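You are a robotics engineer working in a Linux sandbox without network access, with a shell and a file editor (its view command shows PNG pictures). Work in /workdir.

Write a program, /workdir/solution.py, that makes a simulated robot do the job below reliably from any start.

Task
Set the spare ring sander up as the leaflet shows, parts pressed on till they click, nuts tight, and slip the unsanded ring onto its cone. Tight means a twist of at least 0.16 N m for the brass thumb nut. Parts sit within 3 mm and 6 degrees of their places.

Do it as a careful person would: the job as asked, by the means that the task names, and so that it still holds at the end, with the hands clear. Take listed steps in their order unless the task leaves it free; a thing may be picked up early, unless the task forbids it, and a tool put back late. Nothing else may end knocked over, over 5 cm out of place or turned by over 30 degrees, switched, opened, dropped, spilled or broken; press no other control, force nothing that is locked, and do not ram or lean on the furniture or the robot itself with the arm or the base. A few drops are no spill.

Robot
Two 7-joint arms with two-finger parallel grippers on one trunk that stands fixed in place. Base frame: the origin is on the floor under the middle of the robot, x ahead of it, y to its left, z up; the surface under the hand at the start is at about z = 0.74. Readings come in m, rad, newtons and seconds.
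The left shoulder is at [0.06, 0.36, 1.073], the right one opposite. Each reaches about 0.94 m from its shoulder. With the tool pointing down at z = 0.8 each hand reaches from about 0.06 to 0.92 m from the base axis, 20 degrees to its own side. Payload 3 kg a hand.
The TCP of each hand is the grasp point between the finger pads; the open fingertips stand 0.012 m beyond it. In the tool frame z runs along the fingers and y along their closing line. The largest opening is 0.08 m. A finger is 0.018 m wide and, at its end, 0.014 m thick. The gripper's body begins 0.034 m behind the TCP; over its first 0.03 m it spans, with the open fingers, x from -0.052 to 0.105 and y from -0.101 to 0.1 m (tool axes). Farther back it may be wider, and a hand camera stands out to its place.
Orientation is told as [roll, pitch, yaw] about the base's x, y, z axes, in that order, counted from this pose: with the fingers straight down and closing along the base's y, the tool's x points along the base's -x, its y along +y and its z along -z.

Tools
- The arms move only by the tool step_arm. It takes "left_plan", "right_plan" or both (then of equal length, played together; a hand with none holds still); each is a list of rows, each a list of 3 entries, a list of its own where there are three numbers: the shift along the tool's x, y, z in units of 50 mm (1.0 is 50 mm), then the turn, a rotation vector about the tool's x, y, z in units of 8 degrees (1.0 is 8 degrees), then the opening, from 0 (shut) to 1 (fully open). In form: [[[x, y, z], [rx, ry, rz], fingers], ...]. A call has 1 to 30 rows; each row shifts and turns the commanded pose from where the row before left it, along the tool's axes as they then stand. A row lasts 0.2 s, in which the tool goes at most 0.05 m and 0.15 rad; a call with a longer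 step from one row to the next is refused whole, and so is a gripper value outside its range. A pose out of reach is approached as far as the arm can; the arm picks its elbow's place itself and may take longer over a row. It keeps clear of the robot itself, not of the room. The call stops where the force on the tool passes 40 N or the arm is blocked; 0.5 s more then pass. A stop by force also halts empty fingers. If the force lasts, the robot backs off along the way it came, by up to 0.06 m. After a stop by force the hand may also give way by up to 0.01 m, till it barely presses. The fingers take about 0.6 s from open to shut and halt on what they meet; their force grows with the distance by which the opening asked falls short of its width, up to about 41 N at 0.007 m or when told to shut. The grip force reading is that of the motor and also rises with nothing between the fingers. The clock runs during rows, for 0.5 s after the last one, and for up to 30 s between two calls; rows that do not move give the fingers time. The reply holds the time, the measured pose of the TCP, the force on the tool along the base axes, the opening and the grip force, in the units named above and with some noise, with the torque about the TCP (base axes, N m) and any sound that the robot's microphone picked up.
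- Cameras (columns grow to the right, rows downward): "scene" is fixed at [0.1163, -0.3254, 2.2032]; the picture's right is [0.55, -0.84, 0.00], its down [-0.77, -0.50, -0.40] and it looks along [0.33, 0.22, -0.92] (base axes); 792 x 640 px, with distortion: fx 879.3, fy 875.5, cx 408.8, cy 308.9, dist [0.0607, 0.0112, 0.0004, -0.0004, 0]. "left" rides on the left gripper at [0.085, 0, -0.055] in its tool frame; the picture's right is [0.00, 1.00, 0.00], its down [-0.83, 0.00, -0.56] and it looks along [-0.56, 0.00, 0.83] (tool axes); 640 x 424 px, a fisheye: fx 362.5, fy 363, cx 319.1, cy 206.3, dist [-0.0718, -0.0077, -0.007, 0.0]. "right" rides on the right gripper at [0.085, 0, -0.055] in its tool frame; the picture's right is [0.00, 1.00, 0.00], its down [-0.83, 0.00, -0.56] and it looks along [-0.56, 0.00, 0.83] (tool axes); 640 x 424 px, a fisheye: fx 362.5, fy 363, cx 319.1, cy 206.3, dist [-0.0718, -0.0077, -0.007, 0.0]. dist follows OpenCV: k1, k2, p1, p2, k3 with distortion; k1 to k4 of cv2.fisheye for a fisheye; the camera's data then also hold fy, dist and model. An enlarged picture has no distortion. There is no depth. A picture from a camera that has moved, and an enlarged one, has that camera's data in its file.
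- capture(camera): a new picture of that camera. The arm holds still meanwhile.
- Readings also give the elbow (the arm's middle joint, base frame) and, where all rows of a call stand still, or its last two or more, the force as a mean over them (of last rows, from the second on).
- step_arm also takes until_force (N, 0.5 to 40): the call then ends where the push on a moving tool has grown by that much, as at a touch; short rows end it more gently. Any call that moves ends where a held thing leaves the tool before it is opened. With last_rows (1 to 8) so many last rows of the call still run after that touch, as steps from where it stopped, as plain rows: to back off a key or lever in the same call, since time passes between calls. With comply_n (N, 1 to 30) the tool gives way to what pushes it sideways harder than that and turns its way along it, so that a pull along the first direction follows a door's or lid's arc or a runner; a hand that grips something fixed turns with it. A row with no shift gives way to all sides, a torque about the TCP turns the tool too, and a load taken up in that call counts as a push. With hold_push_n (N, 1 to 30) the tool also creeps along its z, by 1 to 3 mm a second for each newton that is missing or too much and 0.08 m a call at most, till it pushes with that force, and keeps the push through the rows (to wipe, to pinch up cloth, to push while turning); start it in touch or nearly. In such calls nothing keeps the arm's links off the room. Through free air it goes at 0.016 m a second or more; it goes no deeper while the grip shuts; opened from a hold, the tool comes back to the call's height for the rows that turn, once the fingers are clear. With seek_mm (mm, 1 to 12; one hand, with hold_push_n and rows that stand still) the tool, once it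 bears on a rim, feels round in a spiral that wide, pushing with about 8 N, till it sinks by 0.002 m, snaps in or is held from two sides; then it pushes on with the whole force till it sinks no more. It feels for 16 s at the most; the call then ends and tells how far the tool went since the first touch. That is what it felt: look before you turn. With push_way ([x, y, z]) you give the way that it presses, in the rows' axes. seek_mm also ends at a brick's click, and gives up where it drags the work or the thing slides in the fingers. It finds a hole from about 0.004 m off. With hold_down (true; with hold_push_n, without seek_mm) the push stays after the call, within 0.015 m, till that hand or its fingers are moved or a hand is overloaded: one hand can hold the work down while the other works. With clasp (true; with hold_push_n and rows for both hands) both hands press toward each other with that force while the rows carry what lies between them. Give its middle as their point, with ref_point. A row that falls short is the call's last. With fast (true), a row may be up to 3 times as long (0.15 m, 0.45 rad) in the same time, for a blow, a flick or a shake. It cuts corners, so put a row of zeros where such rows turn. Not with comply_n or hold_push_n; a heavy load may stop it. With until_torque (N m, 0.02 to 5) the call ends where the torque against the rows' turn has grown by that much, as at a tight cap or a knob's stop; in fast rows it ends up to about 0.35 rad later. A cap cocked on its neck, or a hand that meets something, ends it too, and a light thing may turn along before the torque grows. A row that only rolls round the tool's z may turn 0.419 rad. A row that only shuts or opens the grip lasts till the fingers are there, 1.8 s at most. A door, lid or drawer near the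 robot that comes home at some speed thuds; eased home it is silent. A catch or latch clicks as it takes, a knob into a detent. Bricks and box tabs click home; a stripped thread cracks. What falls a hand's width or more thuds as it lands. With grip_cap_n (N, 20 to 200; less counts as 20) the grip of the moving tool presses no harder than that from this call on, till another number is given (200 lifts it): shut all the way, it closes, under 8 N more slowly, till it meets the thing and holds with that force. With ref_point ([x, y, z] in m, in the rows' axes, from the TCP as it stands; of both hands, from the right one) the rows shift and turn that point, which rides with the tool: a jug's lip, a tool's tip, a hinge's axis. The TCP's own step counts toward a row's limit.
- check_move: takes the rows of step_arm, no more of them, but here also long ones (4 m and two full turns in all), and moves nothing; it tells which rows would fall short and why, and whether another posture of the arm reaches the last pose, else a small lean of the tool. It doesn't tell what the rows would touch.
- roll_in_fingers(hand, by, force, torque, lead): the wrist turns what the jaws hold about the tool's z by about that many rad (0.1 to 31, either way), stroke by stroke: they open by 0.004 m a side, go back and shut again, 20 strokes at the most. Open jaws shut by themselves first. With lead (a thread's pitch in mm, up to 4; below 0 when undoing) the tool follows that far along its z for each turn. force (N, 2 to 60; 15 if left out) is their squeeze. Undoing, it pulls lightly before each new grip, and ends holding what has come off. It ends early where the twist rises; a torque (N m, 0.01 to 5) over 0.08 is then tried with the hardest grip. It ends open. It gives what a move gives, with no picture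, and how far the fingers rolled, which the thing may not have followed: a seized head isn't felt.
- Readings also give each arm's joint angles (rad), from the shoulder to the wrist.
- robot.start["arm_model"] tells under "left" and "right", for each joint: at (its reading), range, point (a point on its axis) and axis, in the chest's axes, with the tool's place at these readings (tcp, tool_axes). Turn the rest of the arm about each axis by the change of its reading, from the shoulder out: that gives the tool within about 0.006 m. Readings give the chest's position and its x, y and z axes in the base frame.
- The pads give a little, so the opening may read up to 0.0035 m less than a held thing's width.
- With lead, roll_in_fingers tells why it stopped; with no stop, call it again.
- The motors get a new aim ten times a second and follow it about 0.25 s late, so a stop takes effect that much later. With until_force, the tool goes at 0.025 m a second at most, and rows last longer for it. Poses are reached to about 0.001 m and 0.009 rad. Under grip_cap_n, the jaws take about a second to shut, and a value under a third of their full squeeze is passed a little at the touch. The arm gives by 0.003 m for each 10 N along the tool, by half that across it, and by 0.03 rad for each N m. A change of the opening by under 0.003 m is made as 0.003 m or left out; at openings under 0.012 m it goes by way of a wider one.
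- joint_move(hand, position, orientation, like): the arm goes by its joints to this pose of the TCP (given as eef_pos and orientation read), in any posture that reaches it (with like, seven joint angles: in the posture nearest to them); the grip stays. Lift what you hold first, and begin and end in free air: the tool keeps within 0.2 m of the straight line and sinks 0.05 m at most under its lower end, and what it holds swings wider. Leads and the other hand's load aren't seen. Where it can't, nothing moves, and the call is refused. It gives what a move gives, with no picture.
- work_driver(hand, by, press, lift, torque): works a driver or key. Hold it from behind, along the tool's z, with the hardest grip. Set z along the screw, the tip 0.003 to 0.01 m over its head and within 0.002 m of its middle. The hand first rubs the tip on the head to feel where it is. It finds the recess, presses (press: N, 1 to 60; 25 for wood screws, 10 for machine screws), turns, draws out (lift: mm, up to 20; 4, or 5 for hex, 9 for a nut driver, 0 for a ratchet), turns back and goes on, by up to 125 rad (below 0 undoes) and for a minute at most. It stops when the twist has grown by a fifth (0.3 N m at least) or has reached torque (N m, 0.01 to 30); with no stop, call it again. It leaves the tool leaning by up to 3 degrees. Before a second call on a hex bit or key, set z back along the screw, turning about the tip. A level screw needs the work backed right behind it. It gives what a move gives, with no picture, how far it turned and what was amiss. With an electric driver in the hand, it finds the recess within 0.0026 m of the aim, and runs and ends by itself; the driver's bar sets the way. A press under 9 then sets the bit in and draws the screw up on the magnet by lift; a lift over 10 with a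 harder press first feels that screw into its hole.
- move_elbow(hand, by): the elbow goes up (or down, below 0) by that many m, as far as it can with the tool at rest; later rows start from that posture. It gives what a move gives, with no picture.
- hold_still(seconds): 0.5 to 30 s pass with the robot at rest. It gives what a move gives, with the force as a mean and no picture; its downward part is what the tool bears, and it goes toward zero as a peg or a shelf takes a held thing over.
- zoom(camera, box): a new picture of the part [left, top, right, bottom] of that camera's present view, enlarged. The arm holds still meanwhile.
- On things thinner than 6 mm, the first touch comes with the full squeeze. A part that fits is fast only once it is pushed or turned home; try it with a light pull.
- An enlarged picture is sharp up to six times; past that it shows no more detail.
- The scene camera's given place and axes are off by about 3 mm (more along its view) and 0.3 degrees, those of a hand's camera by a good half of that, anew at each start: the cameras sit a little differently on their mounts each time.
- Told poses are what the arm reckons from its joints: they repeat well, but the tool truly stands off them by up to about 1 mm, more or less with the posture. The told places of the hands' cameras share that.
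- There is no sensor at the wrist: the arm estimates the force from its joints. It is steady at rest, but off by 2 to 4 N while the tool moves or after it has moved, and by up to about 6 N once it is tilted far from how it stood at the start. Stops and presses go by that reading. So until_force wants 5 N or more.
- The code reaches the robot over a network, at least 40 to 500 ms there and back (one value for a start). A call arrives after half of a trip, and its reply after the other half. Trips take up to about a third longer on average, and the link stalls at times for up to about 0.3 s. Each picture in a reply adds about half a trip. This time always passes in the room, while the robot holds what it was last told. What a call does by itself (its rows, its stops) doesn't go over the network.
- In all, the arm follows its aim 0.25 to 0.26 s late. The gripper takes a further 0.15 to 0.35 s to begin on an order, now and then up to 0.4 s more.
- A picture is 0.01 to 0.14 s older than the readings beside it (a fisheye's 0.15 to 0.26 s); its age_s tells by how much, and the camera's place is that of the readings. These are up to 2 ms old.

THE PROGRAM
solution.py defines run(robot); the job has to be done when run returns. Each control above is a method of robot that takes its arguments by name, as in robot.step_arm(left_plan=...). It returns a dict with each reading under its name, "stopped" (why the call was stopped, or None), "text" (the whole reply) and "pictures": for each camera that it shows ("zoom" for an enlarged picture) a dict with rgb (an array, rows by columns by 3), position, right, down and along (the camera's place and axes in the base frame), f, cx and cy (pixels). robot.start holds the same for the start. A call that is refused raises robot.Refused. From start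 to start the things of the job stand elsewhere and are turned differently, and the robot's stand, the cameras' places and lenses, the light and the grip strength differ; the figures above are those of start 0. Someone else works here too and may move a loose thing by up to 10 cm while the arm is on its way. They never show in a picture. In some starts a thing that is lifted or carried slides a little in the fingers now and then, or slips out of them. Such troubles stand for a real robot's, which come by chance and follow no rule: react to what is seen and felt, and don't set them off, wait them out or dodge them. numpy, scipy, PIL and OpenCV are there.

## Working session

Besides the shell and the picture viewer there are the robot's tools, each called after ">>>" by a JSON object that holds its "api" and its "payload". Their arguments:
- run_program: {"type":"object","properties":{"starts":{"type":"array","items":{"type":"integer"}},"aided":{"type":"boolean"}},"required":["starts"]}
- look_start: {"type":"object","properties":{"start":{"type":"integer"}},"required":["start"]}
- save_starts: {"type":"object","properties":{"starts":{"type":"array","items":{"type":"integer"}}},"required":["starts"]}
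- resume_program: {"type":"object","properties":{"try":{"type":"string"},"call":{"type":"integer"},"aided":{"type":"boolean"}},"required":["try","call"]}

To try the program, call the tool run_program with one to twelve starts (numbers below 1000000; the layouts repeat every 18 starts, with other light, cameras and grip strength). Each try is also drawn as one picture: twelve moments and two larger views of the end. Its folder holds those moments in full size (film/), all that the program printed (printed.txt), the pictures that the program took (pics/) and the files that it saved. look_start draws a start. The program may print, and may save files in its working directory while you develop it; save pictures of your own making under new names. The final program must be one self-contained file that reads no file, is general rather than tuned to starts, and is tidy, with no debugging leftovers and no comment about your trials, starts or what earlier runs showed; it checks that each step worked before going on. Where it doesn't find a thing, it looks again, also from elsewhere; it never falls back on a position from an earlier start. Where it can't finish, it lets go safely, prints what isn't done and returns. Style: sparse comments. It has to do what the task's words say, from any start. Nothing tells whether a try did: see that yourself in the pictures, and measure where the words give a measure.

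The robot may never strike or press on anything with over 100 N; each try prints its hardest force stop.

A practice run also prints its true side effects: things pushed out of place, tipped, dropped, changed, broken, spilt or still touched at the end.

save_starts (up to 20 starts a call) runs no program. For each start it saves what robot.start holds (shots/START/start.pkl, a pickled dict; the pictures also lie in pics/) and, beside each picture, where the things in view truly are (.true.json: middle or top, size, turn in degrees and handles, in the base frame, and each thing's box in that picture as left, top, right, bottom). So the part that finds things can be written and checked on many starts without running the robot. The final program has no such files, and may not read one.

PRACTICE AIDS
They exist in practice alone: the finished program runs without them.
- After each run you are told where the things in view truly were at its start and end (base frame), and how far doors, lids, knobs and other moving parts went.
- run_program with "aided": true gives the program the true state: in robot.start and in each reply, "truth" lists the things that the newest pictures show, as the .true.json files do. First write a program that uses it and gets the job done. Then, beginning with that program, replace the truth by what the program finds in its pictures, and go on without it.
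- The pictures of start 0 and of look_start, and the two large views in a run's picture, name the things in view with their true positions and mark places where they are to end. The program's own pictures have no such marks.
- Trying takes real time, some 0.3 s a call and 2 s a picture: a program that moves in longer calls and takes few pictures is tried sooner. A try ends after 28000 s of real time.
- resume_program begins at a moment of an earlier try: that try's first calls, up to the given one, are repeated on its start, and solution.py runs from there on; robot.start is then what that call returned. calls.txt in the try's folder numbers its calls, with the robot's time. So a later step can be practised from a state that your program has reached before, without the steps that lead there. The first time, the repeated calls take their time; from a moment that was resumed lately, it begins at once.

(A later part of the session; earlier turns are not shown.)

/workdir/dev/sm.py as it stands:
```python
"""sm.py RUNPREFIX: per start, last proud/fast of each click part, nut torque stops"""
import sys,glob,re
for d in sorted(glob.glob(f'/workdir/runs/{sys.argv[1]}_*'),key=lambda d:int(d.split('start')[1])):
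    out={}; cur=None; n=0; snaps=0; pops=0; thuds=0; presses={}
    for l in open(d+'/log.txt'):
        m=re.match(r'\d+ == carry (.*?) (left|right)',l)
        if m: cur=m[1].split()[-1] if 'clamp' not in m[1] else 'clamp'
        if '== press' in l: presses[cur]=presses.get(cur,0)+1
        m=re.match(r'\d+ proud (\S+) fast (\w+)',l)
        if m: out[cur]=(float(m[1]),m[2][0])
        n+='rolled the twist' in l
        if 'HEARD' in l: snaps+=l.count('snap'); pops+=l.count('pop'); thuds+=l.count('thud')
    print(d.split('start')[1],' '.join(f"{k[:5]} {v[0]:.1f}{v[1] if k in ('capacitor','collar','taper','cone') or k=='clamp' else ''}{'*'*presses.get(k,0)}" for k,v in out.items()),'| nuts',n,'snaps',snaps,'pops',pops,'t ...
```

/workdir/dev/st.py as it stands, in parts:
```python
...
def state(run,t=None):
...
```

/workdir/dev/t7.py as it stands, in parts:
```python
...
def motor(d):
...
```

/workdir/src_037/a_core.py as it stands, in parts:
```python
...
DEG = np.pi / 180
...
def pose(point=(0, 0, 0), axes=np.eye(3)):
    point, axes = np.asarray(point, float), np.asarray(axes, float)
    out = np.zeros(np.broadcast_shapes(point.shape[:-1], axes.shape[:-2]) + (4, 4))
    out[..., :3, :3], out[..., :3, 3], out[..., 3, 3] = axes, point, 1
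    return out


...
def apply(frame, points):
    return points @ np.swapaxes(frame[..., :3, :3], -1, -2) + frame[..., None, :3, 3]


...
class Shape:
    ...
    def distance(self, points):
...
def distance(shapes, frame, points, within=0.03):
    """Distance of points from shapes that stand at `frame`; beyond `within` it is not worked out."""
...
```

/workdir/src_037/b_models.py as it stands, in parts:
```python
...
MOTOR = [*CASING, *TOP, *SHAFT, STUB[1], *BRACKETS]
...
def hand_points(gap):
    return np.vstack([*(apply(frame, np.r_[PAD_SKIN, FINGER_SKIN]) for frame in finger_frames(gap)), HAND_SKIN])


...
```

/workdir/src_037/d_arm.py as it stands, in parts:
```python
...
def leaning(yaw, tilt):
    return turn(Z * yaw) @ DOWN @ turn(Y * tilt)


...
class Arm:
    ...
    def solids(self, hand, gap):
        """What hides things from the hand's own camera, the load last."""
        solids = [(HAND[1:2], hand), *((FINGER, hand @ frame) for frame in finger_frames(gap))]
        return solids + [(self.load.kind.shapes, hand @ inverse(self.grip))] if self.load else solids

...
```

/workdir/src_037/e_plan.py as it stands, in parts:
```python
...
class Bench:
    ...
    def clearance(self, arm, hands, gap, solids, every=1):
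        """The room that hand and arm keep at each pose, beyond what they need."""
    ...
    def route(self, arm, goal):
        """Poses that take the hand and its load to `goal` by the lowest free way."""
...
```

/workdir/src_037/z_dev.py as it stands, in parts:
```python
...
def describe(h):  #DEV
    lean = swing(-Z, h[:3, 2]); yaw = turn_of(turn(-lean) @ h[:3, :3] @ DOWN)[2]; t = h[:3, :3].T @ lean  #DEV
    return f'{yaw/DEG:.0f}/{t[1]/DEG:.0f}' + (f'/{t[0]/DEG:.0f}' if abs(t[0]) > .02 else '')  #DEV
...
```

```bash
cd /workdir; python dev/sm.py 037 | cut -c1-220; grep -n "STOPPED\|TROUBLE" runs/037_start100/log.txt | cut -c1-170; grep -v " fit \|approach\|push" runs/037_start100/log.txt | awk '/force on the tool passed/{print prev5; c=14} {prev5=p4"\n"p3"\n"p2"\n"p1"\n"$0; p4=p3;p3=p2;p2=p1;p1=$0} c&&c--' | cut -c1-170
```

```text
90 capac 0.9T* cover 0.2 nut -7.3 flang 0.5 drum 0.4 wheel 0.4 colla 0.5T pan 0.5 taper 1.4T cone 0.8T* clamp 0.5T ring -0.6 | nuts 2 snaps 5 pops 0 thuds 0
91 capac -0.8T cover -0.2 nut -7.4 flang 0.4 drum 0.7 wheel 1.0 colla -0.3T pan 0.4 taper 1.7T cone 1.1T* clamp 0.8T ring -0.2 | nuts 2 snaps 5 pops 0 thuds 0
92 capac 0.3T cover -0.3 nut -7.0 flang 0.5 drum 0.1 wheel 0.8 colla 0.1T pan -0.4 taper 1.6T cone 0.6T* clamp 1.0T* ring -0.6 | nuts 2 snaps 5 pops 0 thuds 0
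93 capac -0.3T cover 2.4 nut -6.5 flang -0.5 drum 0.1 wheel 0.1 colla -0.2T pan -0.8 taper 0.3T cone 0.3T* clamp 0.8T ring -0.6 | nuts 2 snaps 5 pops 0 thuds 0
94 capac -1.6T cover 0.3 nut -7.8 flang 0.1 drum 0.2 wheel 0.5 colla -0.2T pan -0.3 taper 1.2T cone 0.8T* clamp 0.1T ring -0.9 | nuts 2 snaps 5 pops 0 thuds 0
95 capac -2.2T cover -0.7 nut -6.3 flang 0.4 drum -0.0 wheel 0.2 colla 0.1T pan -0.9 taper 1.3T cone 0.6T* clamp 0.9T* ring -0.8 | nuts 2 snaps 5 pops 0 thuds 0
96 capac -1.4T cover 2.9 nut -7.2 flang -0.2 drum -0.0 wheel 0.1 colla -0.6T pan 1.2 taper 0.7T cone 0.8T* clamp 0.7T* ring -0.6 | nuts 2 snaps 5 pops 0 thuds 0
97 capac -0.5T cover 0.3 nut -7.9 flang 0.2 drum -0.1 wheel 0.2 colla -0.2T pan -0.7 taper 1.6T cone 0.3T* clamp 1.3T ring 0.2 | nuts 2 snaps 5 pops 0 thuds 0
98 capac 0.7T* cover 0.2 nut -7.2 flang 0.5 drum 0.6 wheel -0.1 colla -0.4T pan 0.1 taper 1.7T cone 1.3T* clamp 1.0T ring -0.4 | nuts 2 snaps 5 pops 0 thuds 0
99 capac 0.1T cover 0.1 nut -5.8 flang 0.3 drum 0.6 wheel 1.2 colla 0.4T pan -0.8 taper 1.5T cone 0.1T* clamp 0.7T ring -0.1 | nuts 2 snaps 5 pops 0 thuds 0
100 capac -1.3T cover 0.1 nut -5.6 flang -0.2 drum 0.4 wheel 0.9 colla -0.0T pan -0.3 taper 1.6T cone 0.9T* clamp 1.3T ring 0.5 | nuts 2 snaps 5 pops 0 thuds 0
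101 capac -0.1T cover -0.3 nut -6.8 flang 0.5 drum 0.3 wheel 0.0 colla 0.1T pan 0.5 taper 0.1T cone 0.4T* clamp 0.3T ring -0.7 | nuts 2 snaps 5 pops 0 thuds 0
321:615 STOPPED stopped in row 22 (left hand): the force on the tool passed its limit at 40 N (the readings are from after the stop); the commanded pose is now the me
322:615 TROUBLE thumb nut the left arm was stopped: stopped in row 22 (left hand): the force on the tool passed its limit at 40 N (the readings are from after the stop); 
341:830 STOPPED the twist at the wrist rose to the torque asked for
363:1117 STOPPED the twist at the wrist rose to the torque asked for
434:1308 TROUBLE dust pan it is not where it was
545 gripped 22.0 for 23.0
546 stroke -64/-18/-13 [-50.9 -95.5] [-69.2 -10.4]
564 == find thumb nut
573 identify [688.8 -88.1 751.7] share 0.86 [691.7 -87.1 747.6] up [0.00 0.00 1.00]
600 == carry thumb nut left -0/-10 > -75/-10 True 0.31
615 STOPPED stopped in row 22 (left hand): the force on the tool passed its limit at 40 N (the readings are from after the stop); the commanded pose is now the me
546 stroke -64/-18/-13 [-50.9 -95.5] [-69.2 -10.4]
564 == find thumb nut
573 identify [688.8 -88.1 751.7] share 0.86 [691.7 -87.1 747.6] up [0.00 0.00 1.00]
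600 == carry thumb nut left -0/-10 > -75/-10 True 0.31
615 STOPPED stopped in row 22 (left hand): the force on the tool passed its limit at 40 N (the readings are from after the stop); the commanded pose is now the me
615 TROUBLE thumb nut the left arm was stopped: stopped in row 22 (left hand): the force on the tool passed its limit at 40 N (the readings are from after the stop); the 
615 == carry thumb nut left 30/-15 > 30/-15 True 0.40
632 gripped 23.1 for 24.0
644 in -0.81 clicks 0
647 proud -0.11 fast False
647 == tighten left 2
718 rolled None [0.51 -0.62 -2.79]
785 rolled None [1.21 -0.72 -0.99]
830 STOPPED the twist at the wrist rose to the torque asked for
830 rolled the twist at the wrist rose to the torque asked for [0.31 0.18 -0.79]
832 proud -7.10 fast True
832 == carry thumb nut left 92/45 > -150/45 True 1.94
859 gripped 23.1 for 24.0
878 in -1.26 clicks 0
```

```bash
cd /workdir; cat src/e_plan.py
```

```text
# ---------------------------------------------------------------- planning

class Part:
    def __init__(self, seat):
        self.seat, self.kind = seat, seat.kind
        self.frame = self.hint = self.site = None
        self.presses, self.searches, self.failures = 0, 0, []
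        self.read = self.placed = self.fast = self.done = False

    def points(self):
        return apply(self.frame, self.kind.points)


class Bench:
    """What stands where, and the ways through it."""

    def __init__(self):
        self.motor, self.leaflets, self.bumps = pose((0, 0, 0.74)), None, []
        self.parts = [Part(seat) for seat in SEATS]

    @property
    def level(self):
        return self.motor[2, 3]

    def part(self, kind):
        return next(part for part in self.parts if part.kind is kind)

    def ledge(self):
        """The height of the sander's flat top, which the cover raises."""
        return self.level + (204 if self.part(COVER).placed else 162) * MM

    def place_motor(self, frame):
        self.motor, self.leaflets = frame, self.leaflets or []
        for part in self.parts:
            if part.seat.pocket is not None:
                part.frame = frame @ part.seat.pocket

    def open_ground(self, place):
        """Whether a thing at that place is neither a print on the leaflet nor a thing of the other job."""
        return distance(KEEP_OFF, self.motor, place[None])[0] > 0.015 and all(
            distance(LEAFLET, frame, place[None])[0] > 0 for frame in self.leaflets)

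    def solids(self, but=None, fixed=(*MOTOR, *RACK, *KEEP_OFF)):
        if self.leaflets is None:
            return []
        parts = [(part.kind.shapes, part.frame) for part in self.parts if part.frame is not None and part is not but]
        return [(fixed, self.motor), *((LEAFLET, frame) for frame in self.leaflets), *parts]

    def room(self, points, radii, solids, within=0.02):
        nearest = np.minimum(points[..., 2] - self.level, within)
        for shapes, frame in solids:
            nearest = np.minimum(nearest, distance(shapes, frame, points, within))
        return (nearest - radii).min(-1)

    def clearance(self, arm, hands, gap, solids, every=1):
        """The room that hand and arm keep at each pose, beyond what they need."""
        wrist, elbow, _ = posture(arm.side, hands)
        place, way = hands[:, :3, 3], hands[:, :3, 2]
        inward = arm.side * unit(np.cross(way, place - wrist))
        links = [place - way * 0.2, place - way * 0.25,
                 *(wrist + (elbow - wrist) * share + inward * aside for share, aside, _ in FOREARM_BALLS)]
        return np.minimum(self.room(apply(hands, hand_points(gap)[::every]), HAND_ROOM[::every], solids),
                          self.room(np.stack(links, 1), np.r_[0.068, 0.068, FOREARM_BALLS[:, 2]], solids, 0.085))

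    def laden(self, arm, hands, gaps):
        """The same, with what the hand holds or else with the fingers at any of these openings."""
        solids = self.solids()
        if not arm.load:
            return np.min([self.clearance(arm, hands, gap, solids) for gap in gaps], 0)
        points = apply(hands @ inverse(arm.grip), arm.load.kind.points)
        return np.minimum(self.clearance(arm, hands, arm.opening, solids), self.room(points, 2 * MM, solids))

    def route(self, arm, goal):
        """Poses that take the hand and its load to `goal` by the lowest free way."""
        start, gaps = arm.aim, [arm.gap, arm.opening] if abs(arm.gap - arm.opening) > 2 * MM else [arm.gap]
        STATE['goal'] = goal  #DEV

        def above(end, height, draw):
            home = unit((arm.shoulder - end[:3, 3]) * (1, 1, 0))
            return shifted(end, Z * max(0, height - end[2, 3]) + home * draw)

        def upright(end):
            out = unit((end[:3, 3] - arm.shoulder) * (1, 1, 0))
            axes = turn(swing(end[:3, 2], -Z)) @ end[:3, :3]
            return pose(np.r_[(arm.shoulder + 0.5 * out)[:2], self.level + 0.32], axes)

        ends = np.array([start, goal])
        end_room, end_reach = self.laden(arm, ends, gaps), posture(arm.side, ends)[2].min()
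        vias = [[]] + [[above(start, height, draws[0]), above(goal, height, draws[1])]
                       for draws in ((0, 0), (0.06, 0), (0, 0.06), (0.1, 0.1), (0.22, 0.22))
                       for height in self.level + np.array([0.08, 0.13, 0.19, 0.26, 0.32, 0.4])]
        exits = [[end, end @ pose(-Z * 0.06), above(end, end[2, 3] + 0.08, 0), above(end, end[2, 3] + 0.04, 0.08)]
                 for end in ends]
        vias += [[out, upright(start), upright(goal), back] for out, back in itertools.product(*exits)]
        for wanted, via in itertools.product((10 * MM, 4 * MM, MM, -3 * MM), vias):
            for full_turns in (0, 1, -1):
                corners = [start, *via, goal]
                legs = [(*pair, full_turns * (k == len(via) // 2)) for k, pair in enumerate(zip(corners, corners[1:]))]
                hands = np.vstack([glide(*leg, stride=0.015) for leg in legs])
                if posture(arm.side, hands)[2].min() < min(0, end_reach - 0.05):
                    continue
                away = length(hands[:, None, :3, 3] - ends[:, :3, 3], axis=-1)
                needed = np.minimum(wanted, (end_room + 0.15 * away).min(1) - MM)
                if all((self.laden(arm, hands[k::4], gaps) >= needed[k::4]).all() for k in (2, 0, 1, 3) if k < len(hands)):
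                    moves = [glide(*leg) for leg in legs if sum(apart(*leg[:2])) > 1e-4]
                    if wanted < 4 * MM or len(via) > 2: log('route', wanted / MM, len(via), full_turns)  #DEV
                    return [hand for move in moves for hand in (*move, move[-1])] or [goal]
        raise NoWay('there is no free way for the hand')

    def viewpoint(self, arm, points, but=None, axes=None, unlike=None, span=None, side=Z):
        """The cost and pose of a good view of the points from `side`, with the hand in `axes` if given; `unlike`
        is an eye to keep away from."""
        middle = points.mean(0)
        span = span or max(0.14, 2.5 * length(points - middle, axis=1).max())
        points = points[::len(points) // 40 + 1]
        if axes is None:
            aims = [(0.5 * s, 0, 1) for s in (BOTH if arm.load else [0])]
            axes = [leaning(yaw * DEG, tilt * DEG) for yaw in range(0, 360, 30) for tilt in (-20, 0, 17, 34, 50)]
        else:
            aims, axes = [(u, v, 1) for u in (0, -0.35, 0.35) for v in (0, -0.2, -0.36, 0.2)], [axes]
        options = [(pose(middle - each @ apply(CAMERA, unit(np.array([aim])) * span * far)[0], each),
                    2 * (far - 1) + 0.5 * length(aim[:2])) for each in axes for aim in aims for far in (1, 1.3, 1.7)]
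        hands, costs = (np.array(each) for each in zip(*options))
        eyes = (hands @ CAMERA)[:, :3, 3]
        costs += 2 * (1 - unit(eyes - middle) @ side) + 2 * length(hands[:, :3, 3] - arm.pose[:3, 3], axis=1)
        costs += 0.3 * length(turn_of(arm.pose[:3, :3].T @ hands[:, :3, :3]), axis=1)
        if unlike is not None:
            costs += 10 * np.maximum(0, 0.5 - length(swing(unit(eyes - middle), unit(unlike - middle)), axis=1))
        costs[(posture(arm.side, hands)[2] < 0.2) | (hands[:, 2, 3] < self.level + 0.07)] = np.inf
        best = np.inf, None
        for k in np.argsort(costs):
            if costs[k] >= best[0]:
                break
            if self.laden(arm, hands[k:k + 1], (FULL_GAP, 0))[0] > 10 * MM:
                hiders = self.solids(but) + arm.solids(hands[k], arm.opening if arm.load else FULL_GAP)
                cost = costs[k] + 6 * (1 - in_view(points, eyes[k], hiders, 0).mean())
                best = min(best, (cost, hands[k]), key=lambda each: each[0])
        return best

    def stance(self, arms, hands, gap, part, stroke, off):
        """The first arm and pose from which the hand can come in along `stroke` and touch the part alone;
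        the part was seen `off` the axis of its seat."""
        for slack, hand, arm in itertools.product((0, 1.5 * MM), hands, arms):
            ends = shifted(hand, np.array([0 * stroke, -stroke]))
            if posture(arm.side, ends)[2].min() > 0.3 and self.clearance(arm, shifted(ends, -off), gap, self.solids(part)).min() > -slack:
                return arm, ends
        raise NoWay('the hand cannot get at it')

    def free_spots(self, part, near, detour=4):
        """Places on the bench with room round them, those on the way between the points `near` first; more room
        is worth `detour` times as much way."""
        grid = np.array([(x, y, 0) for x in np.arange(-0.34, 0.1, 0.03) for y in np.arange(-0.46, 0.47, 0.03)])
        grid = apply(self.motor, grid)
        room = np.min([distance(shapes, frame, grid + Z * height, 0.2) for shapes, frame in self.solids(part)
                       for height in (0.005, 0.088)], axis=0) - part.kind.size
        costs = sum(length((grid - point)[:, :2], axis=1) for point in near) - detour * np.minimum(room, 0.09)
        costs += 3 * np.maximum(0, grid[:, 0] - 0.7) + 3 * np.maximum(0, 0.42 - grid[:, 0])
        spots = []
        for k in np.argsort(costs):
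            if room[k] > 0.03 and all(length((grid[k] - spot)[:2]) > 0.1 for spot in spots + self.bumps):
                spots.append(grid[k])
        return spots[:8]


class Choices:
    """What each grip costs an arm with the part at each of `frames`; clashes are looked for only when needed."""

    def __init__(self, bench, arm, part, frames, seated=False, extra=0.0, held=False):
        self.bench, self.arm, self.part, self.frames, self.seated = bench, arm, part, frames, seated
        kind = part.kind
        self.grips, self.widths = (arm.grip[None], np.array([arm.width])) if held else (kind.grips, kind.widths)
        lean = np.arccos(np.clip(-frames[:, 2, :3] @ self.grips[:, :3, 2].T, -1, 1))
        self.costs = np.full(lean.shape, np.inf)
        rows, columns = np.nonzero((lean < 64 * DEG) & np.isfinite(extra))
        hands = frames[rows] @ self.grips[columns]
        low = np.minimum((hands[:, 2] @ HAND_CORNERS.T).min(1) - 5 * MM, (hands[:, 2] @ PAD_CORNERS.T).min(1) - MM)
        reach = posture(arm.side, hands)[2]
        costs = 1.5 * lean[rows, columns] ** 2 + 3 * np.maximum(0, 0.6 - reach) + (0 if held else kind.costs[columns] / 2)
        for failed, hand in part.failures:
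            costs += 0.7 * (failed is arm) * alike(hands, hand)
        self.costs[rows, columns] = np.where((low > bench.level) & (reach > 0.15), costs, np.inf)
        self.costs += extra
        self.best, self.exits = self.costs.min(0), {}

    def confirm(self, grip):
        """Whether the grip's best frame is known to be free; if not, it is looked into."""
        row = self.costs[:, grip].argmin()
        if (row, grip) in self.exits:
            return True
        room, self.exits[row, grip] = self.way_out(self.frames[row], self.grips[grip], self.widths[grip])
        self.costs[row, grip] += max(0, 1 - room / (3 * MM)) ** 2 if room > 0 else np.inf
        self.best[grip] = self.costs[:, grip].min()
        if len(self.exits) == 25:
            self.sift()
        return False

    def sift(self):
        """Strikes out at one go the grips in which a few points of the hand clash already."""
        solids = self.bench.solids(self.part)
        spread = np.sign(hand_points(0.1)[:, 1] - hand_points(0)[:, 1])[:, None] * Y / 2
        for some in (np.s_[::60], np.s_[7::17]):
            rows, columns = np.nonzero(np.isfinite(self.costs))
            points = hand_points(SPARE)[some] + self.widths[columns, None, None] * spread[some]
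            clash = self.bench.room(apply(self.frames[rows] @ self.grips[columns], points), HAND_ROOM[some], solids, 5 * MM) <= 0
            self.costs[rows[clash], columns[clash]] = np.inf
        self.best = self.costs.min(0)

    def way_out(self, frame, grip, width):
        """The room left at the grip and on the best way from it, and the poses of that way."""
        bench, arm, kind, seat = self.bench, self.arm, self.part.kind, self.part.seat
        hand, others = frame @ grip, bench.solids(self.part)
        everything = [*others, (kind.shapes, frame)]
        if bench.room(apply(hand, hand_points(width + SPARE)), HAND_ROOM, everything, 6 * MM) <= 0:
            return 0, None
        entry = np.linspace(0, seat.depth + 14 * MM, 6) if self.seated else np.zeros(1)
        hands = shifted(hand, entry[:, None] * (bench.motor[:3, :3] @ seat.way))
        room = bench.clearance(arm, hands, width, others).min() * (posture(arm.side, hands)[2].min() > 0.1)
        back = -hand[:3, 2]
        for out in (Z, back, unit(back * (1, 1, 0) + 0.2 * Z)) if room > 0 else ():
            hands = shifted(hand, np.r_[[0 * Z], Z * 0.01 + np.linspace(0, 0.05, 5)[:, None] * out])
            free = min(room, bench.clearance(arm, hands, width + SPARE, everything).min())
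            if free > 0 and posture(arm.side, hands)[2].min() > 0 and (
                    self.seated or bench.room(apply(hands[1:] @ inverse(grip), kind.points), MM, others).min() > 0):
                return free, hands[[0, 1, -1]]
        return 0, None

    def forbid(self, frame):
        self.costs[alike(self.frames, frame)] = np.inf
        self.best = self.costs.min(0)

    def chosen(self, grip):
        row = self.costs[:, grip].argmin()
        return self.frames[row], self.exits[row, grip]


class Move:
    """One carry: the arm, its grip, the way out from the part, the part's next frame and the way out from that."""

    def __init__(self, cost, take, put, grip):
        self.cost, self.arm, self.seated, self.width = cost, put.arm, put.seated, put.widths[grip]
        self.grip, self.source = put.grips[grip], take.chosen(grip)[1]
        self.frame, self.target = put.chosen(grip)


def pair_up(take, put, limit=np.inf):
    """The cheapest carry between two sets of choices, or None."""
    while True:
        costs = take.best + put.best
        grip = costs.argmin()
        if costs[grip] >= limit:
            return None
        if take.confirm(grip) and put.confirm(grip):
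            return Move(costs[grip], take, put, grip)


def best_of(takes, puts, limit=12):
    best = None
    for take, put in zip(takes, puts):
        best = pair_up(take, put, best.cost if best else limit) or best
    return best


def plan(bench, arms, part):
    """The next carry for a part: to its seat if one grip serves both ends, else to a better place on the bench;
    None if the hand cannot get at it."""
    kind = part.kind
    goals = bench.motor @ part.seat.frame @ kind.twins
    extra = np.zeros((len(goals), 1))
    if kind.reverse is not None:
        goals, extra = np.r_[goals, goals @ pose(axes=turn(kind.reverse))], np.r_[extra, extra + 3]
    fits = [Choices(bench, arm, part, goals, True, extra + 0.5 * k) for k, arm in enumerate(arms)]

    def grabs(frame):
        return [Choices(bench, arm, part, kind.lying(frame, bench.level) @ kind.twins) for arm in arms]

    def lay(takes, rest, spots, leads_on=lambda frame: True):
        for place in spots:
            frames, costs = kind.set_down(rest, place)
            puts = [Choices(bench, take.arm, part, frames, extra=costs[:, None] + np.where(take.best < np.inf, 0.5 * k, np.inf))
                    for k, take in enumerate(takes)]
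            for _ in range(5):
                move = best_of(takes, puts)
                if not move or leads_on(move.frame):
                    break
                for put in puts:
                    put.forbid(move.frame)
                move = None
            if move:
                return move
        return None

    def advance(takes, spots):
        """A carry to the seat or into a handier rest than the present one."""
        move = best_of(takes, fits)
        for rest in kind.rests[:present]:
            move = move or lay(takes, rest, spots)
        return move

    takes = [Choices(bench, arm, part, part.frame @ kind.twins) for arm in arms]
    move = best_of(takes, fits, 4.5 if kind is COVER else 12)  # the cover goes on best when held by its middle
    if move or not best_of(takes, takes, 20):
        return move
    spots, handiest = bench.free_spots(part, [part.frame[:3, 3], goals[0, :3, 3]]), kind.rests[0]
    move = lay(takes, handiest, spots, lambda frame: best_of(grabs(frame), fits, 3))
    for rest in kind.rests[1:]:
        move = move or lay(takes, rest, spots, lambda frame: lay(grabs(frame), handiest, spots[:3]))
    present = np.argmax([(kind.twins[:, :3, :3] @ rest[2] @ part.frame[2, :3]).max() for rest in kind.rests])
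    spots = bench.free_spots(part, [part.frame[:3, 3]], 25)
    return (move or advance(takes, spots)
            or lay(takes, kind.rests[present], spots, lambda frame: advance(grabs(frame), spots[:3])))


def rake_shifts(bench, part):
    """Slides over the bench that bring the part into more open ground or nearer, as (gain, shift), best first."""
    middle, tall = part.frame[:3, 3], bench.solids(part, (*CASING, *SHAFT, *STUB, *KEEP_OFF))

    def ease(places):
        room = np.min([distance(shapes, frame, places + Z * height, 0.1) for shapes, frame in tall for height in (0, 0.06)], 0)
        far = np.min([length(places - SHOULDER * (1, side, 1), axis=-1) for side in BOTH], 0)
        return room - np.maximum(0, far - 0.76)

    angles, spans = np.arange(0, 360, 15)[:, None] * DEG, np.arange(9) * 0.01
    ways = unit(turn(angles * Z) @ part.frame[:3, np.abs(part.frame[2, :3]).argmin()] * (1, 1, 0))
    shifts = ways[:, None] * spans[:, None]
    room = bench.room(part.points() + Z * 3 * MM + shifts[:, :, None], 0, bench.solids(part), 4 * MM)
    gains = ease(middle + shifts) - ease(middle[None]) + 0.1 * spans
    gains *= np.cumprod(room > room[:, :1] - MM, 1) * (1 - 0.6 * (not part.kind.round) * np.sin(2 * angles) ** 4)
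    found = [(row[k], each[k]) for row, each in zip(gains, shifts) for k in {row.argmax(), row[:4].argmax()}]
    return sorted((each for each in found if each[0] > 8 * MM), key=lambda each: -each[0])


def rake_stroke(bench, arm, grip, part):
    """The best slide that the taper's tip can give the part: its gain, then the shift and the hand's poses
    above the stroke, at its start and at its end."""
    tip = np.r_[part.frame[:2, 3], bench.level + np.clip(1.2 * (part.frame[2, 3] - bench.level), 7 * MM, 16 * MM)]
    points = part.points()[part.points()[:, 2] > tip[2] - 3 * MM] - tip
    spine = np.arange(-67.5, 68, 7.5)[:, None] * MM * Z
    radii = np.minimum(8.1 * MM - 0.096 * spine[:, 2], 11.6 * MM)
    limits = np.array([1, 1, np.pi, 0 if part.kind.round else 9 * MM])

    def judge(trials, shift):
        """Scores and strokes of trials: the taper's slant and spin, and its tip's place across the part."""
        way, axes = unit(shift), turn(trials[:, :3] * (1, 1, 0)) @ DOWN @ turn(trials[:, 2:3] * Z)
        ups, overhang = -axes[:, None, :, 2], -axes[:, :, 2] @ way
        back = (points[:, 2] * (overhang[:, None] / ups[..., 2] + 0.1) - points @ way).max(1, keepdims=True) + 6 * MM
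        path = (tip + trials[:, 3:] * np.cross(Z, way) - back * way)[:, None] + np.linspace(0, 1, 4)[:, None] * (shift + 5 * MM * way)
        tapers = pose(np.concatenate([path[:, ::3] + 0.05 * ups, path], 1) + 67.5 * MM * ups, axes[:, None])
        strokes = tapers @ grip
        lean, reach = np.arccos(np.clip(-strokes[:, 0, 2, 2], -1, 1)), posture(arm.side, strokes)[2].min(1)
        slant = length(trials[:, :2], axis=1)
        able = (lean < 66 * DEG) & (reach > 0.2) & (overhang < 0.5) & (slant < 1)
        room = np.full(len(trials), -np.inf)
        room[able] = np.min([bench.room(apply(tapers[able], spine), radii + 2 * MM, bench.solids(part)).min(1),
                             *(bench.clearance(arm, strokes[able, k], 23 * MM, bench.solids(), 3) for k in (2, 5))], 0)
        costs = slant ** 2 + lean ** 2 + 2 * np.maximum(0, overhang) + 3 * np.maximum(0, 0.6 - reach) + 60 * np.abs(trials[:, 3])
        return np.minimum(room, 8 * MM) / (2 * MM) - costs, strokes

    for gain, shift in rake_shifts(bench, part):
        trials = RANDOM.uniform(-1, 1, (2500, 4)) * limits
        for spread in (0.1, 0.05, 0.03, 0):
            scores, strokes = judge(trials, shift)
            best = np.argsort(-scores)[:12]
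            trials = np.r_[trials[best], trials[best].repeat(12, 0) + RANDOM.normal(size=(144, 4)) * limits * (1, 1, 0.5, 3) * spread]
            trials[:, 3] = trials[:, 3].clip(-limits[3], limits[3])
        for score, stroke in zip(scores[best], strokes[best]):
            if score > -4 and bench.clearance(arm, stroke, 23 * MM, bench.solids()).min() > 0:
                return gain, (shift, *stroke[[0, 2, -1]])
    return 0, None


def rake_grip(bench, arms, taper, part):
    """The move that takes the taper as nearly along the fingers as can be, with the arm that rakes best."""
    best = 0, None
    for arm in arms:
        take = Choices(bench, arm, taper, taper.frame @ TAPER.twins, extra=8 * (1 - TAPER.grips[:, 2, 2]) + 60 * (TAPER.grips[:, 2, 3] + 0.06))
        if move := pair_up(take, take):
            best = max(best, (rake_stroke(bench, arm, move.grip, part)[0], move), key=lambda each: each[0])
    return best[1]
```

```bash
cd /workdir; awk '$1>=573 && $1<=634' runs/037_start100/calls.log | cut -c1-260; echo; awk '$1>=573 && $1<=634' runs/037_start100/log.txt | grep -v " fit " | cut -c1-150; echo; awk '$1>=1290 && $1<=1335' runs/037_start100/log.txt | grep -v "\[[0-9]* [0-9]*\] share" | cut -c1-150;  grep "dust pan" runs/037_start100/log.txt | head -3 | cut -c1-100; grep "identify" runs/037_start100/log.txt | head -2; echo 99; grep -v " fit \|approach\|push\|rolled" runs/037_start99/log.txt | cut -c1-130 | head -70
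```

```text
573 205 l [650.5 -177.9 840.9] -180/34 F [2.10 0.50 -0.50] op 22.0 q [0.66 0.94 0.16 1.34 -0.98 0.63 -1.66] room 0.94 elbow [-15.6 -15.3 0.85] W 942 [left joints allow a turn about the tool's z of: [1.92, -4.712]]
573 off [0.15 -0.17 -0.36] 0.27
573 206 picture
573 207 picture
589 208 l [530.4 -164.5 930.4] -15/18/23 F [0.30 0.00 0.00] op 22.0 q [0.49 0.72 0.31 1.44 0.33 1.13 0.32] room 1.46 elbow [-24.4 -28.2 3.11] W 968 [left joints allow a turn about the tool's z of: [4.538, -1.92]]
592 209 l [498.0 -160.8 820.3] 30/45 F [-2.40 -1.00 0.40] op 22.0 q [0.50 0.94 0.27 1.39 0.55 1.20 0.91] room 1.19 elbow [-22.4 -28.6 3.38] W 972 [left joints allow a turn about the tool's z of: [5.061, -1.222]]
592 off [0.24 0.02 -0.30] 0.46
592 210 picture
595 211 l [498.2 -160.4 771.3] 30/43 F [-1.00 -1.20 -0.50] op 22.0 q [0.52 1.02 0.25 1.35 0.54 1.14 0.90] room 1.21 elbow [-21.9 -27.1 2.12] W 976 [left joints allow a turn about the tool's z of: [5.061, -1.222]]
598 212 l [497.8 -159.8 760.7] 30/44 F [-0.60 -1.20 1.90] op 22.0 q [0.52 1.05 0.25 1.34 0.54 1.14 0.89] room 1.22 elbow [-21.8 -28.6 2.45] W 978 [left joints allow a turn about the tool's z of: [5.061, -1.222]]
599 213 l [497.7 -159.8 760.6] 30/43 F [-0.40 -1.10 0.10] op 32.9 q [0.53 1.04 0.25 1.34 0.53 1.13 0.89] room 1.21 elbow [-22.5 -27.8 2.24] W 979 [left joints allow a turn about the tool's z of: [5.061, -1.222]]
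600 214 l [497.7 -160.4 820.8] 30/43 F [-2.30 -0.90 -0.40] op 32.9 q [0.53 0.92 0.23 1.40 0.56 1.19 0.92] room 1.17 elbow [-20.0 -25.3 1.82] W 979 [left joints allow a turn about the tool's z of: [5.236, -1.222]]
600 off [0.08 0.22 0.56] 0.42
608 215 l [787.1 5.40 992.3] -75/-10 F [-1.10 -0.70 0.60] op 79.4 q [0.31 0.97 0.25 0.82 -0.07 1.26 -0.85] room 0.55 elbow [-7.10 -14.1 2.41] W 985 [left joints allow a turn about the tool's z of: [2.967, -2.967]]
608 off [0.46 0.25 -0.47] 0.25
608 216 picture
610 217 l [755.6 -47.1 1013.7] -75/-10 F [1.20 -2.50 0.70] op 79.4 q [0.38 0.92 0.26 0.86 -0.08 1.25 -0.77] room 0.69 elbow [-7.79 -14.1 2.11] W 987 [left joints allow a turn about the tool's z of: [2.967, -2.967]]
610 off [0.17 0.30 0.15] 0.22
610 218 picture
615 219 l [679.9 -82.9 817.9] 0/-10 F [0.20 0.40 2.90] op 34.3 q [0.69 0.92 -0.07 1.36 -0.08 0.73 0.71] room 1.26 elbow [5.80 7.70 0.13] W 991 [left joints allow a turn about the tool's z of: [4.712, -1.745] stopped in row 22 (left hand): the force on the tool
621 220 l [796.8 5.20 1010.5] 30/-15 F [0.80 -0.60 0.90] op 80.1 q [0.59 1.01 -0.23 0.72 -0.04 1.29 1.01] room 0.28 elbow [4.53 9.54 1.51] W 996 [left joints allow a turn about the tool's z of: [4.712, -1.047]]
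621 off [0.07 -0.79 -0.77] 0.46
621 221 picture
624 222 l [712.1 24.9 984.8] 30/-15 F [0.10 0.60 2.10] op 80.1 q [0.72 0.60 -0.26 1.50 -0.10 0.93 1.09] room 0.83 elbow [14.4 24.6 1.81] W 998 [left joints allow a turn about the tool's z of: [5.061, -1.396]]
624 off [0.22 -0.26 -0.60] 0.33
624 223 picture
627 224 l [689.1 -88.2 817.1] 30/-15 F [1.40 -2.60 0.40] op 33.6 q [0.80 1.00 -0.21 1.24 -0.10 0.83 1.28] room 0.63 elbow [17.6 20.6 2.26] W 1002 [left joints allow a turn about the tool's z of: [5.236, -1.047]]
627 off [-0.34 0.14 -0.08] 0.17
627 225 picture
629 226 l [689.0 -88.7 766.9] 30/-15 F [0.80 -0.60 1.30] op 33.6 q [0.79 1.10 -0.20 1.18 -0.09 0.78 1.30] room 0.61 elbow [17.2 20.5 1.80] W 1003 [left joints allow a turn about the tool's z of: [5.236, -0.873]]
629 off [0.48 0.21 -0.20] 0.15
630 227 l [688.6 -88.7 756.3] 30/-15 F [0.20 0.90 1.60] op 33.6 q [0.79 1.12 -0.20 1.17 -0.09 0.77 1.30] room 0.60 elbow [17.5 20.8 1.76] W 1004 [left joints allow a turn about the tool's z of: [5.236, -0.873]]
632 228 l [688.6 -88.7 756.3] 30/-15 F [0.30 1.00 1.50] op 23.4 q [0.79 1.12 -0.20 1.17 -0.09 0.77 1.30] room 0.60 elbow [17.5 20.8 1.76] W 1005 [left joints allow a turn about the tool's z of: [5.236, -0.873]]
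632 229 l [688.6 -88.7 756.3] 30/-15 F [0.20 0.90 1.50] op 23.1 q [0.79 1.12 -0.20 1.17 -0.09 0.77 1.30] room 0.60 elbow [17.5 20.8 1.76] W 1005 [left joints allow a turn about the tool's z of: [5.236, -0.873]]
634 230 l [688.6 -88.8 817.2] 30/-15 F [-0.30 0.50 1.00] op 23.1 q [0.80 1.00 -0.21 1.24 -0.10 0.83 1.28] room 0.63 elbow [17.0 21.4 2.08] W 1007 [left joints allow a turn about the tool's z of: [5.236, -1.047]]
634 off [0.11 0.04 0.10] 0.10

573 identify [688.8 -88.1 751.7] share 0.86 [691.7 -87.1 747.6] up [0.00 0.00 1.00]
595 approach left 0.29 side [0.56 0.22 -0.00] of 10 F [-1.00 -1.20 -0.50] False
598 approach left 0.39 side [0.16 0.82 0.00] of 6 F [-0.60 -1.20 1.90] False
600 == carry thumb nut left -0/-10 > -75/-10 True 0.31
615 STOPPED stopped in row 22 (left hand): the force on the tool passed its limit at 40 N (the readings are from after the stop); the commanded pose i
615 TROUBLE thumb nut the left arm was stopped: stopped in row 22 (left hand): the force on the tool passed its limit at 40 N (the readings are from a
615 == carry thumb nut left 30/-15 > 30/-15 True 0.40
630 approach left -0.77 side [0.06 0.15 -0.00] of 10 F [0.20 0.90 1.60] False
632 gripped 23.1 for 24.0

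1290 fit locking collar [381] share 0.91 moved [0.12 0.38 -0.04] [0.15 -0.11 0.00 0.00 0.00 0.00] at [787.4 174.7 827.8] -69.7
1290 proud -0.04 fast True
1290 == carry dust pan right -8/-0 > 90/-0 True 0.50
1308 fit dust pan [389] share 0.10 moved [0.43 1.81 -0.04] [0.00 0.00 0.22 -0.00 -0.00 -0.00] at [599.8 -494.5 758.3] 82.5
1308 TROUBLE dust pan it is not where it was
1308 == find dust pan
1314 fit dust pan [393] share 0.98 moved [-0.26 0.12 0.21] [-0.06 0.03 0.04 0.00 0.00 0.00] at [506.1 -528.7 758.2] 81.7
1314 fit dust pan [395] share 0.96 moved [0.15 -0.08 -0.52] [0.06 0.29 -0.05 -0.00 -0.00 -0.00] at [506.5 -528.9 757.5] 81.7
1314 identify [502.8 -529.1 765.7] share 0.97 [506.4 -528.8 758.0] up [-0.00 0.00 1.00]
1314 == carry dust pan right -98/5 > -180/5 True 0.04
48 == find dust pan
76 fit dust pan [33 36] share 0.82 moved [-0.15 -0.26 -0.16] [-0.07 -0.47 2.41 -0.01 -0.00 -0.00] at
76 fit dust pan [33 36] share 0.85 moved [-3.84 -0.02 -0.07] [-0.22 -0.47 -7.51 -0.00 -0.00 -0.00] a
76 identify [595.8 -496.1 765.7] share 0.96 [599.4 -496.3 758.4] up [-0.00 -0.00 1.00]
103 identify [658.8 532.9 768.5] share 0.55 [668.5 556.5 761.3] up [0.00 1.00 0.00]
99
12 eye left [0.20 0.10 3.40 1.80 -1.10 0.70] 0.98
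26 off [0.90 0.33 -1.40] 0.18
32 eye right [-0.20 -0.70 2.30 1.40 -0.90 -1.30] 0.97
46 off [-0.99 1.53 1.50] 0.19
53 off [-1.44 -1.31 0.30] 0.42
60 == find dust pan
67 off [-1.14 -1.55 0.81] 0.14
73 off [0.98 2.22 0.34] 0.35
77 identify [651.7 -453.4 765.1] share 0.97 [653.3 -451.4 757.8] up [-0.00 -0.00 1.00]
77 == find capacitor
100 identify [624.7 494.6 767.9] share 0.84 [630.1 499.0 752.6] up [-1.00 0.00 0.00]
100 == find capacitor cover
120 identify [792.7 464.6 769.3] share 0.93 [795.7 465.8 761.5] up [-0.00 0.00 1.00]
120 == find thumb nut
145 identify [384.7 194.6 751.1] share 0.95 [387.9 195.0 748.3] up [0.00 -0.00 1.00]
145 == find thumb nut
173 identify [819.7 128.6 751.1] share 0.94 [818.1 127.3 746.9] up [-0.00 -0.00 1.00]
185 label [0.51 0.18 0 0]
185 == carry capacitor left -72/-20 > -60/60 False 4.30
201 gripped 38.9 for 40.0
215 == carry capacitor left 30/0 > -90/-0 True 0.00
228 off [-1.38 -0.25 -1.23] 0.31
235 gripped 26.0 for 26.0
253 STOPPED stopped in row 3 (left hand): it sank and bears again, or is held from two sides; the commanded pose is now the measur
253 felt 3.67 [1.15 -0.75 3.76]
255 in 3.61 clicks 0
261 HEARD [heard: snap]
266 proud 0.09 fast True
266 == carry capacitor cover left -71/0 > -90/-0 True 0.00
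278 gripped 46.9 for 46.8
294 in -0.28 clicks 0
298 proud 0.07 fast False
298 == carry thumb nut left 4/15 > -150/15 True 0.21
318 gripped 22.8 for 24.0
333 in -0.97 clicks 0
336 proud -0.05 fast False
336 == tighten left 0
532 STOPPED the twist at the wrist rose to the torque asked for
535 proud -6.58 fast True
535 == rake thumb nut left 90/35
565 gripped 21.9 for 23.0
567 stroke -20/-30/16 [82.4 77.6] [3.07 79.9]
587 == find thumb nut
600 identify [807.7 152.6 751.1] share 0.87 [808.1 155.9 747.4] up [-0.00 -0.00 1.00]
600 stroke 23/-13/8 [72.4 106.3] [-77.3 20.5]
625 == find thumb nut
635 identify [730.8 176.4 747.4] share 0.02 [760.6 164.1 749.1] up [-0.71 -0.00 0.71]
659 identify [807.7 155.6 751.1] share 0.89 [807.9 156.9 746.9] up [-0.00 -0.00 1.00]
659 stroke -33/-30/15 [72.1 107.3] [-77.8 18.6]
684 == find thumb nut
696 identify [795.7 155.6 756.4] share 0.86 [796.1 152.0 747.1] up [-0.00 -0.00 1.00]
696 stroke 26/-11/11 [60.4 102.4] [-77.7 18.9]
721 == find thumb nut
731 identify [718.4 170.9 747.1] share 0.31 [750.1 139.9 751.7] up [-1.00 -0.00 0.00]
759 identify [795.7 149.6 751.1] share 0.89 [795.9 151.9 746.9] up [-0.00 -0.00 1.00]
759 stroke 27/-10/11 [60.2 102.3] [-77.4 20.1]
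783 == find thumb nut
798 identify [771.7 158.6 756.4] share 0.50 [777.3 158.3 749.2] up [-0.71 -0.04 0.71]
814 identify [718.5 172.0 746.9] share 0.27 [750.2 158.1 768.5] up [-0.46 -0.06 -0.89]
874 TROUBLE thumb nut the thumb nut was not found
909 == find thumb nut
927 identify [756.7 158.6 756.4] share 0.91 [765.0 159.4 748.3] up [-0.70 0.11 0.71]
927 == rake thumb nut left 90/35
967 gripped 22.1 for 23.0
968 stroke 3/-14/17 [29.3 109.8] [-75.1 27.4]
988 == find thumb nut
988 route -3.00 0 0
999 identify [714.7 194.6 756.4] share 0.91 [717.8 191.0 749.1] up [-0.69 0.14 0.71]
999 stroke 59/-8/4 [-17.9 141.4] [-59.6 7.33]
1024 == find thumb nut
```

```bash
cd /workdir/dev; export OMP_NUM_THREADS=1 OPENBLAS_NUM_THREADS=1; ls ../runs/037_start100/*.pkl; tail -3 ../src/z_dev.py | head -2 | cut -c1-520; grep -ln "state[0-9{]" *.py | tail -3; cat $(grep -ln "state[0-9{]" *.py | tail -1) | head -20; sed -n 217,221p ../runs/037_start100/calls.txt | cut -c1-200; grep -h "force stops [1-9]" -r ../runs/*/printed.txt | head -3; grep -l "passed its limit" ../runs/0*/log.txt
```

```text
../runs/037_start100/state1308.pkl
../runs/037_start100/state615.pkl
    import pickle; b = job.bench  #DEV
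    pickle.dump(dict(motor=b.motor, leaflets=b.leaflets, frames=[p.frame for p in b.parts], goal=STATE.get('goal'), arms=[dict(name=a.name, side=a.side, aim=a.aim, pose=a.pose, gap=a.gap, opening=a.opening, load=a.load and b.parts.index(a.load), grip=a.grip, width=a.width) for a in job.arms]), open(f"state{STATE['t']:.0f}.pkl", 'wb'))  #DEV
sol.py
st.py
from t11 import *
def state(run,t=None):
    fs=sorted(glob.glob(f'/workdir/runs/{run}/state*.pkl'),key=lambda f:int(os.path.basename(f)[5:-4]))
    d=pickle.load(open(fs[-1] if t is None else f'/workdir/runs/{run}/state{t}.pkl','rb'))
    b=Bench(); b.motor=d['motor']; b.leaflets=d['leaflets']
    for p,f in zip(b.parts,d['frames']): p.frame=f
    arms=[]
    for x in d['arms']:
        a=FA(x['side']); a.aim=x['aim']; a.gap=x['gap']; a.opening=x['opening']; a.load=None if x['load'] is None else b.parts[x['load']]; a.grip=x['grip']; a.width=x['width']; arms.append(a)
    return b,arms,d
217 609.6 s step_arm
218 609.6 s zoom
219 615.4 s step_arm
220 621.4 s step_arm
221 621.4 s zoom
../runs/013_start2/log.txt
../runs/015_start0/log.txt
../runs/015_start11/log.txt
../runs/015_start15/log.txt
../runs/016_start38/log.txt
../runs/016_start39/log.txt
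../runs/019_start46/log.txt
../runs/019_start49/log.txt
../runs/019_start53/log.txt
../runs/020_start43/log.txt
../runs/037_start100/log.txt
```

```bash
cd /workdir/dev; export OMP_NUM_THREADS=1 OPENBLAS_NUM_THREADS=1; cat > t72.py <<'E'
from st import *
b,arms,d=state('037_start100',615); a=arms[0]; goal=d['goal']
print(a.side,a.gap,goal[:3,3],describe(goal),a.aim[:3,3])
a.aim=pose((.7556,-.0471,1.0137),leaning(-75*DEG,-10*DEG)); a.opening=.0794; print(describe(a.aim))
hands=np.array(b.route(a,goal)); print(len(hands))
for h in hands:
    r=[b.clearance(a,h[None],g,b.solids())[0] for g in (a.gap,a.opening)]
    P=apply(h,hand_points(a.gap)); dd=distance(MOTOR,b.motor,P); k=dd.argmin()
    print(np.round(h[:3,3]*1000),describe(h),np.round(np.array(r)*1000,1),round(dd[k]*1000,1),np.round(hand_points(a.gap)[k]*1000),np.round((P[k]-b.motor[:3,3])*1000))
E
python t72.py
```

```text
1 0.034 [ 0.69 -0.09  0.82] -0/-10 [ 0.68 -0.08  0.82]
-75/-10
21
[ 727.  -30. 1014.] -75/-10 [16. 16.] 30.0 [ 7. 32. -5.] [-33. -15. 277.]
[ 698.  -13. 1014.] -75/-10 [16. 16.] 30.0 [ 7. 32. -5.] [-61.   2. 277.]
[ 669.    3. 1014.] -75/-10 [16. 16.] 30.0 [ 7. 32. -5.] [-90.  18. 277.]
[ 669.    3. 1014.] -75/-10 [16. 16.] 30.0 [ 7. 32. -5.] [-90.  18. 277.]
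[664.   1. 998.] -69/-9 [16. 16.] 30.0 [ 7. 32. -5.] [-97.  19. 261.]
[659.  -2. 981.] -63/-9 [16. 16.] 30.0 [ 7. 32. -5.] [-105.   19.  245.]
[653.  -5. 965.] -56/-8 [16. 16.] 30.0 [ 7. 32. -5.] [-113.   18.  229.]
[648.  -7. 949.] -50/-8 [16. 16.] 30.0 [ 7. 32. -5.] [-121.   18.  213.]
[642. -10. 933.] -44/-8 [16. 16.] 30.0 [ 7. 32. -5.] [-129.   17.  197.]
[637. -13. 917.] -38/-8 [16. 16.] 30.0 [ 7. 32. -5.] [-138.   16.  181.]
[632. -15. 901.] -31/-8 [16. 16.] 30.0 [ 7. 32. -5.] [-147.   15.  165.]
[626. -18. 885.] -25/-8 [16. 16.] 30.0 [ 7. 32. -5.] [-155.   13.  148.]
[621. -21. 869.] -19/-8 [16. 16.] 30.0 [ 7. 32. -5.] [-164.   11.  132.]
[615. -24. 853.] -13/-9 [16. 16.] 30.0 [ 7. 32. -5.] [-173.    8.  116.]
[610. -26. 837.] -6/-9 [16. 16.] 30.0 [ 7. 32. -5.] [-182.    5.  100.]
[605. -29. 820.] -0/-10 [16. 16.] 30.0 [ 7. 32. -5.] [-191.    2.   84.]
[605. -29. 820.] -0/-10 [16. 16.] 30.0 [ 7. 32. -5.] [-191.    2.   84.]
[632. -48. 819.] -0/-10 [16. 16.] 30.0 [ 7. 32. -5.] [-164.  -18.   82.]
[659. -68. 818.] -0/-10 [16. 16.] 26.9 [-52.   8. -53.] [-87. -61. 139.]
[686. -87. 817.] -0/-10 [4. 4.] 8.0 [-44.  16. -53.] [-67. -72. 136.]
[686. -87. 817.] -0/-10 [4. 4.] 8.0 [-44.  16. -53.] [-67. -72. 136.]
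```

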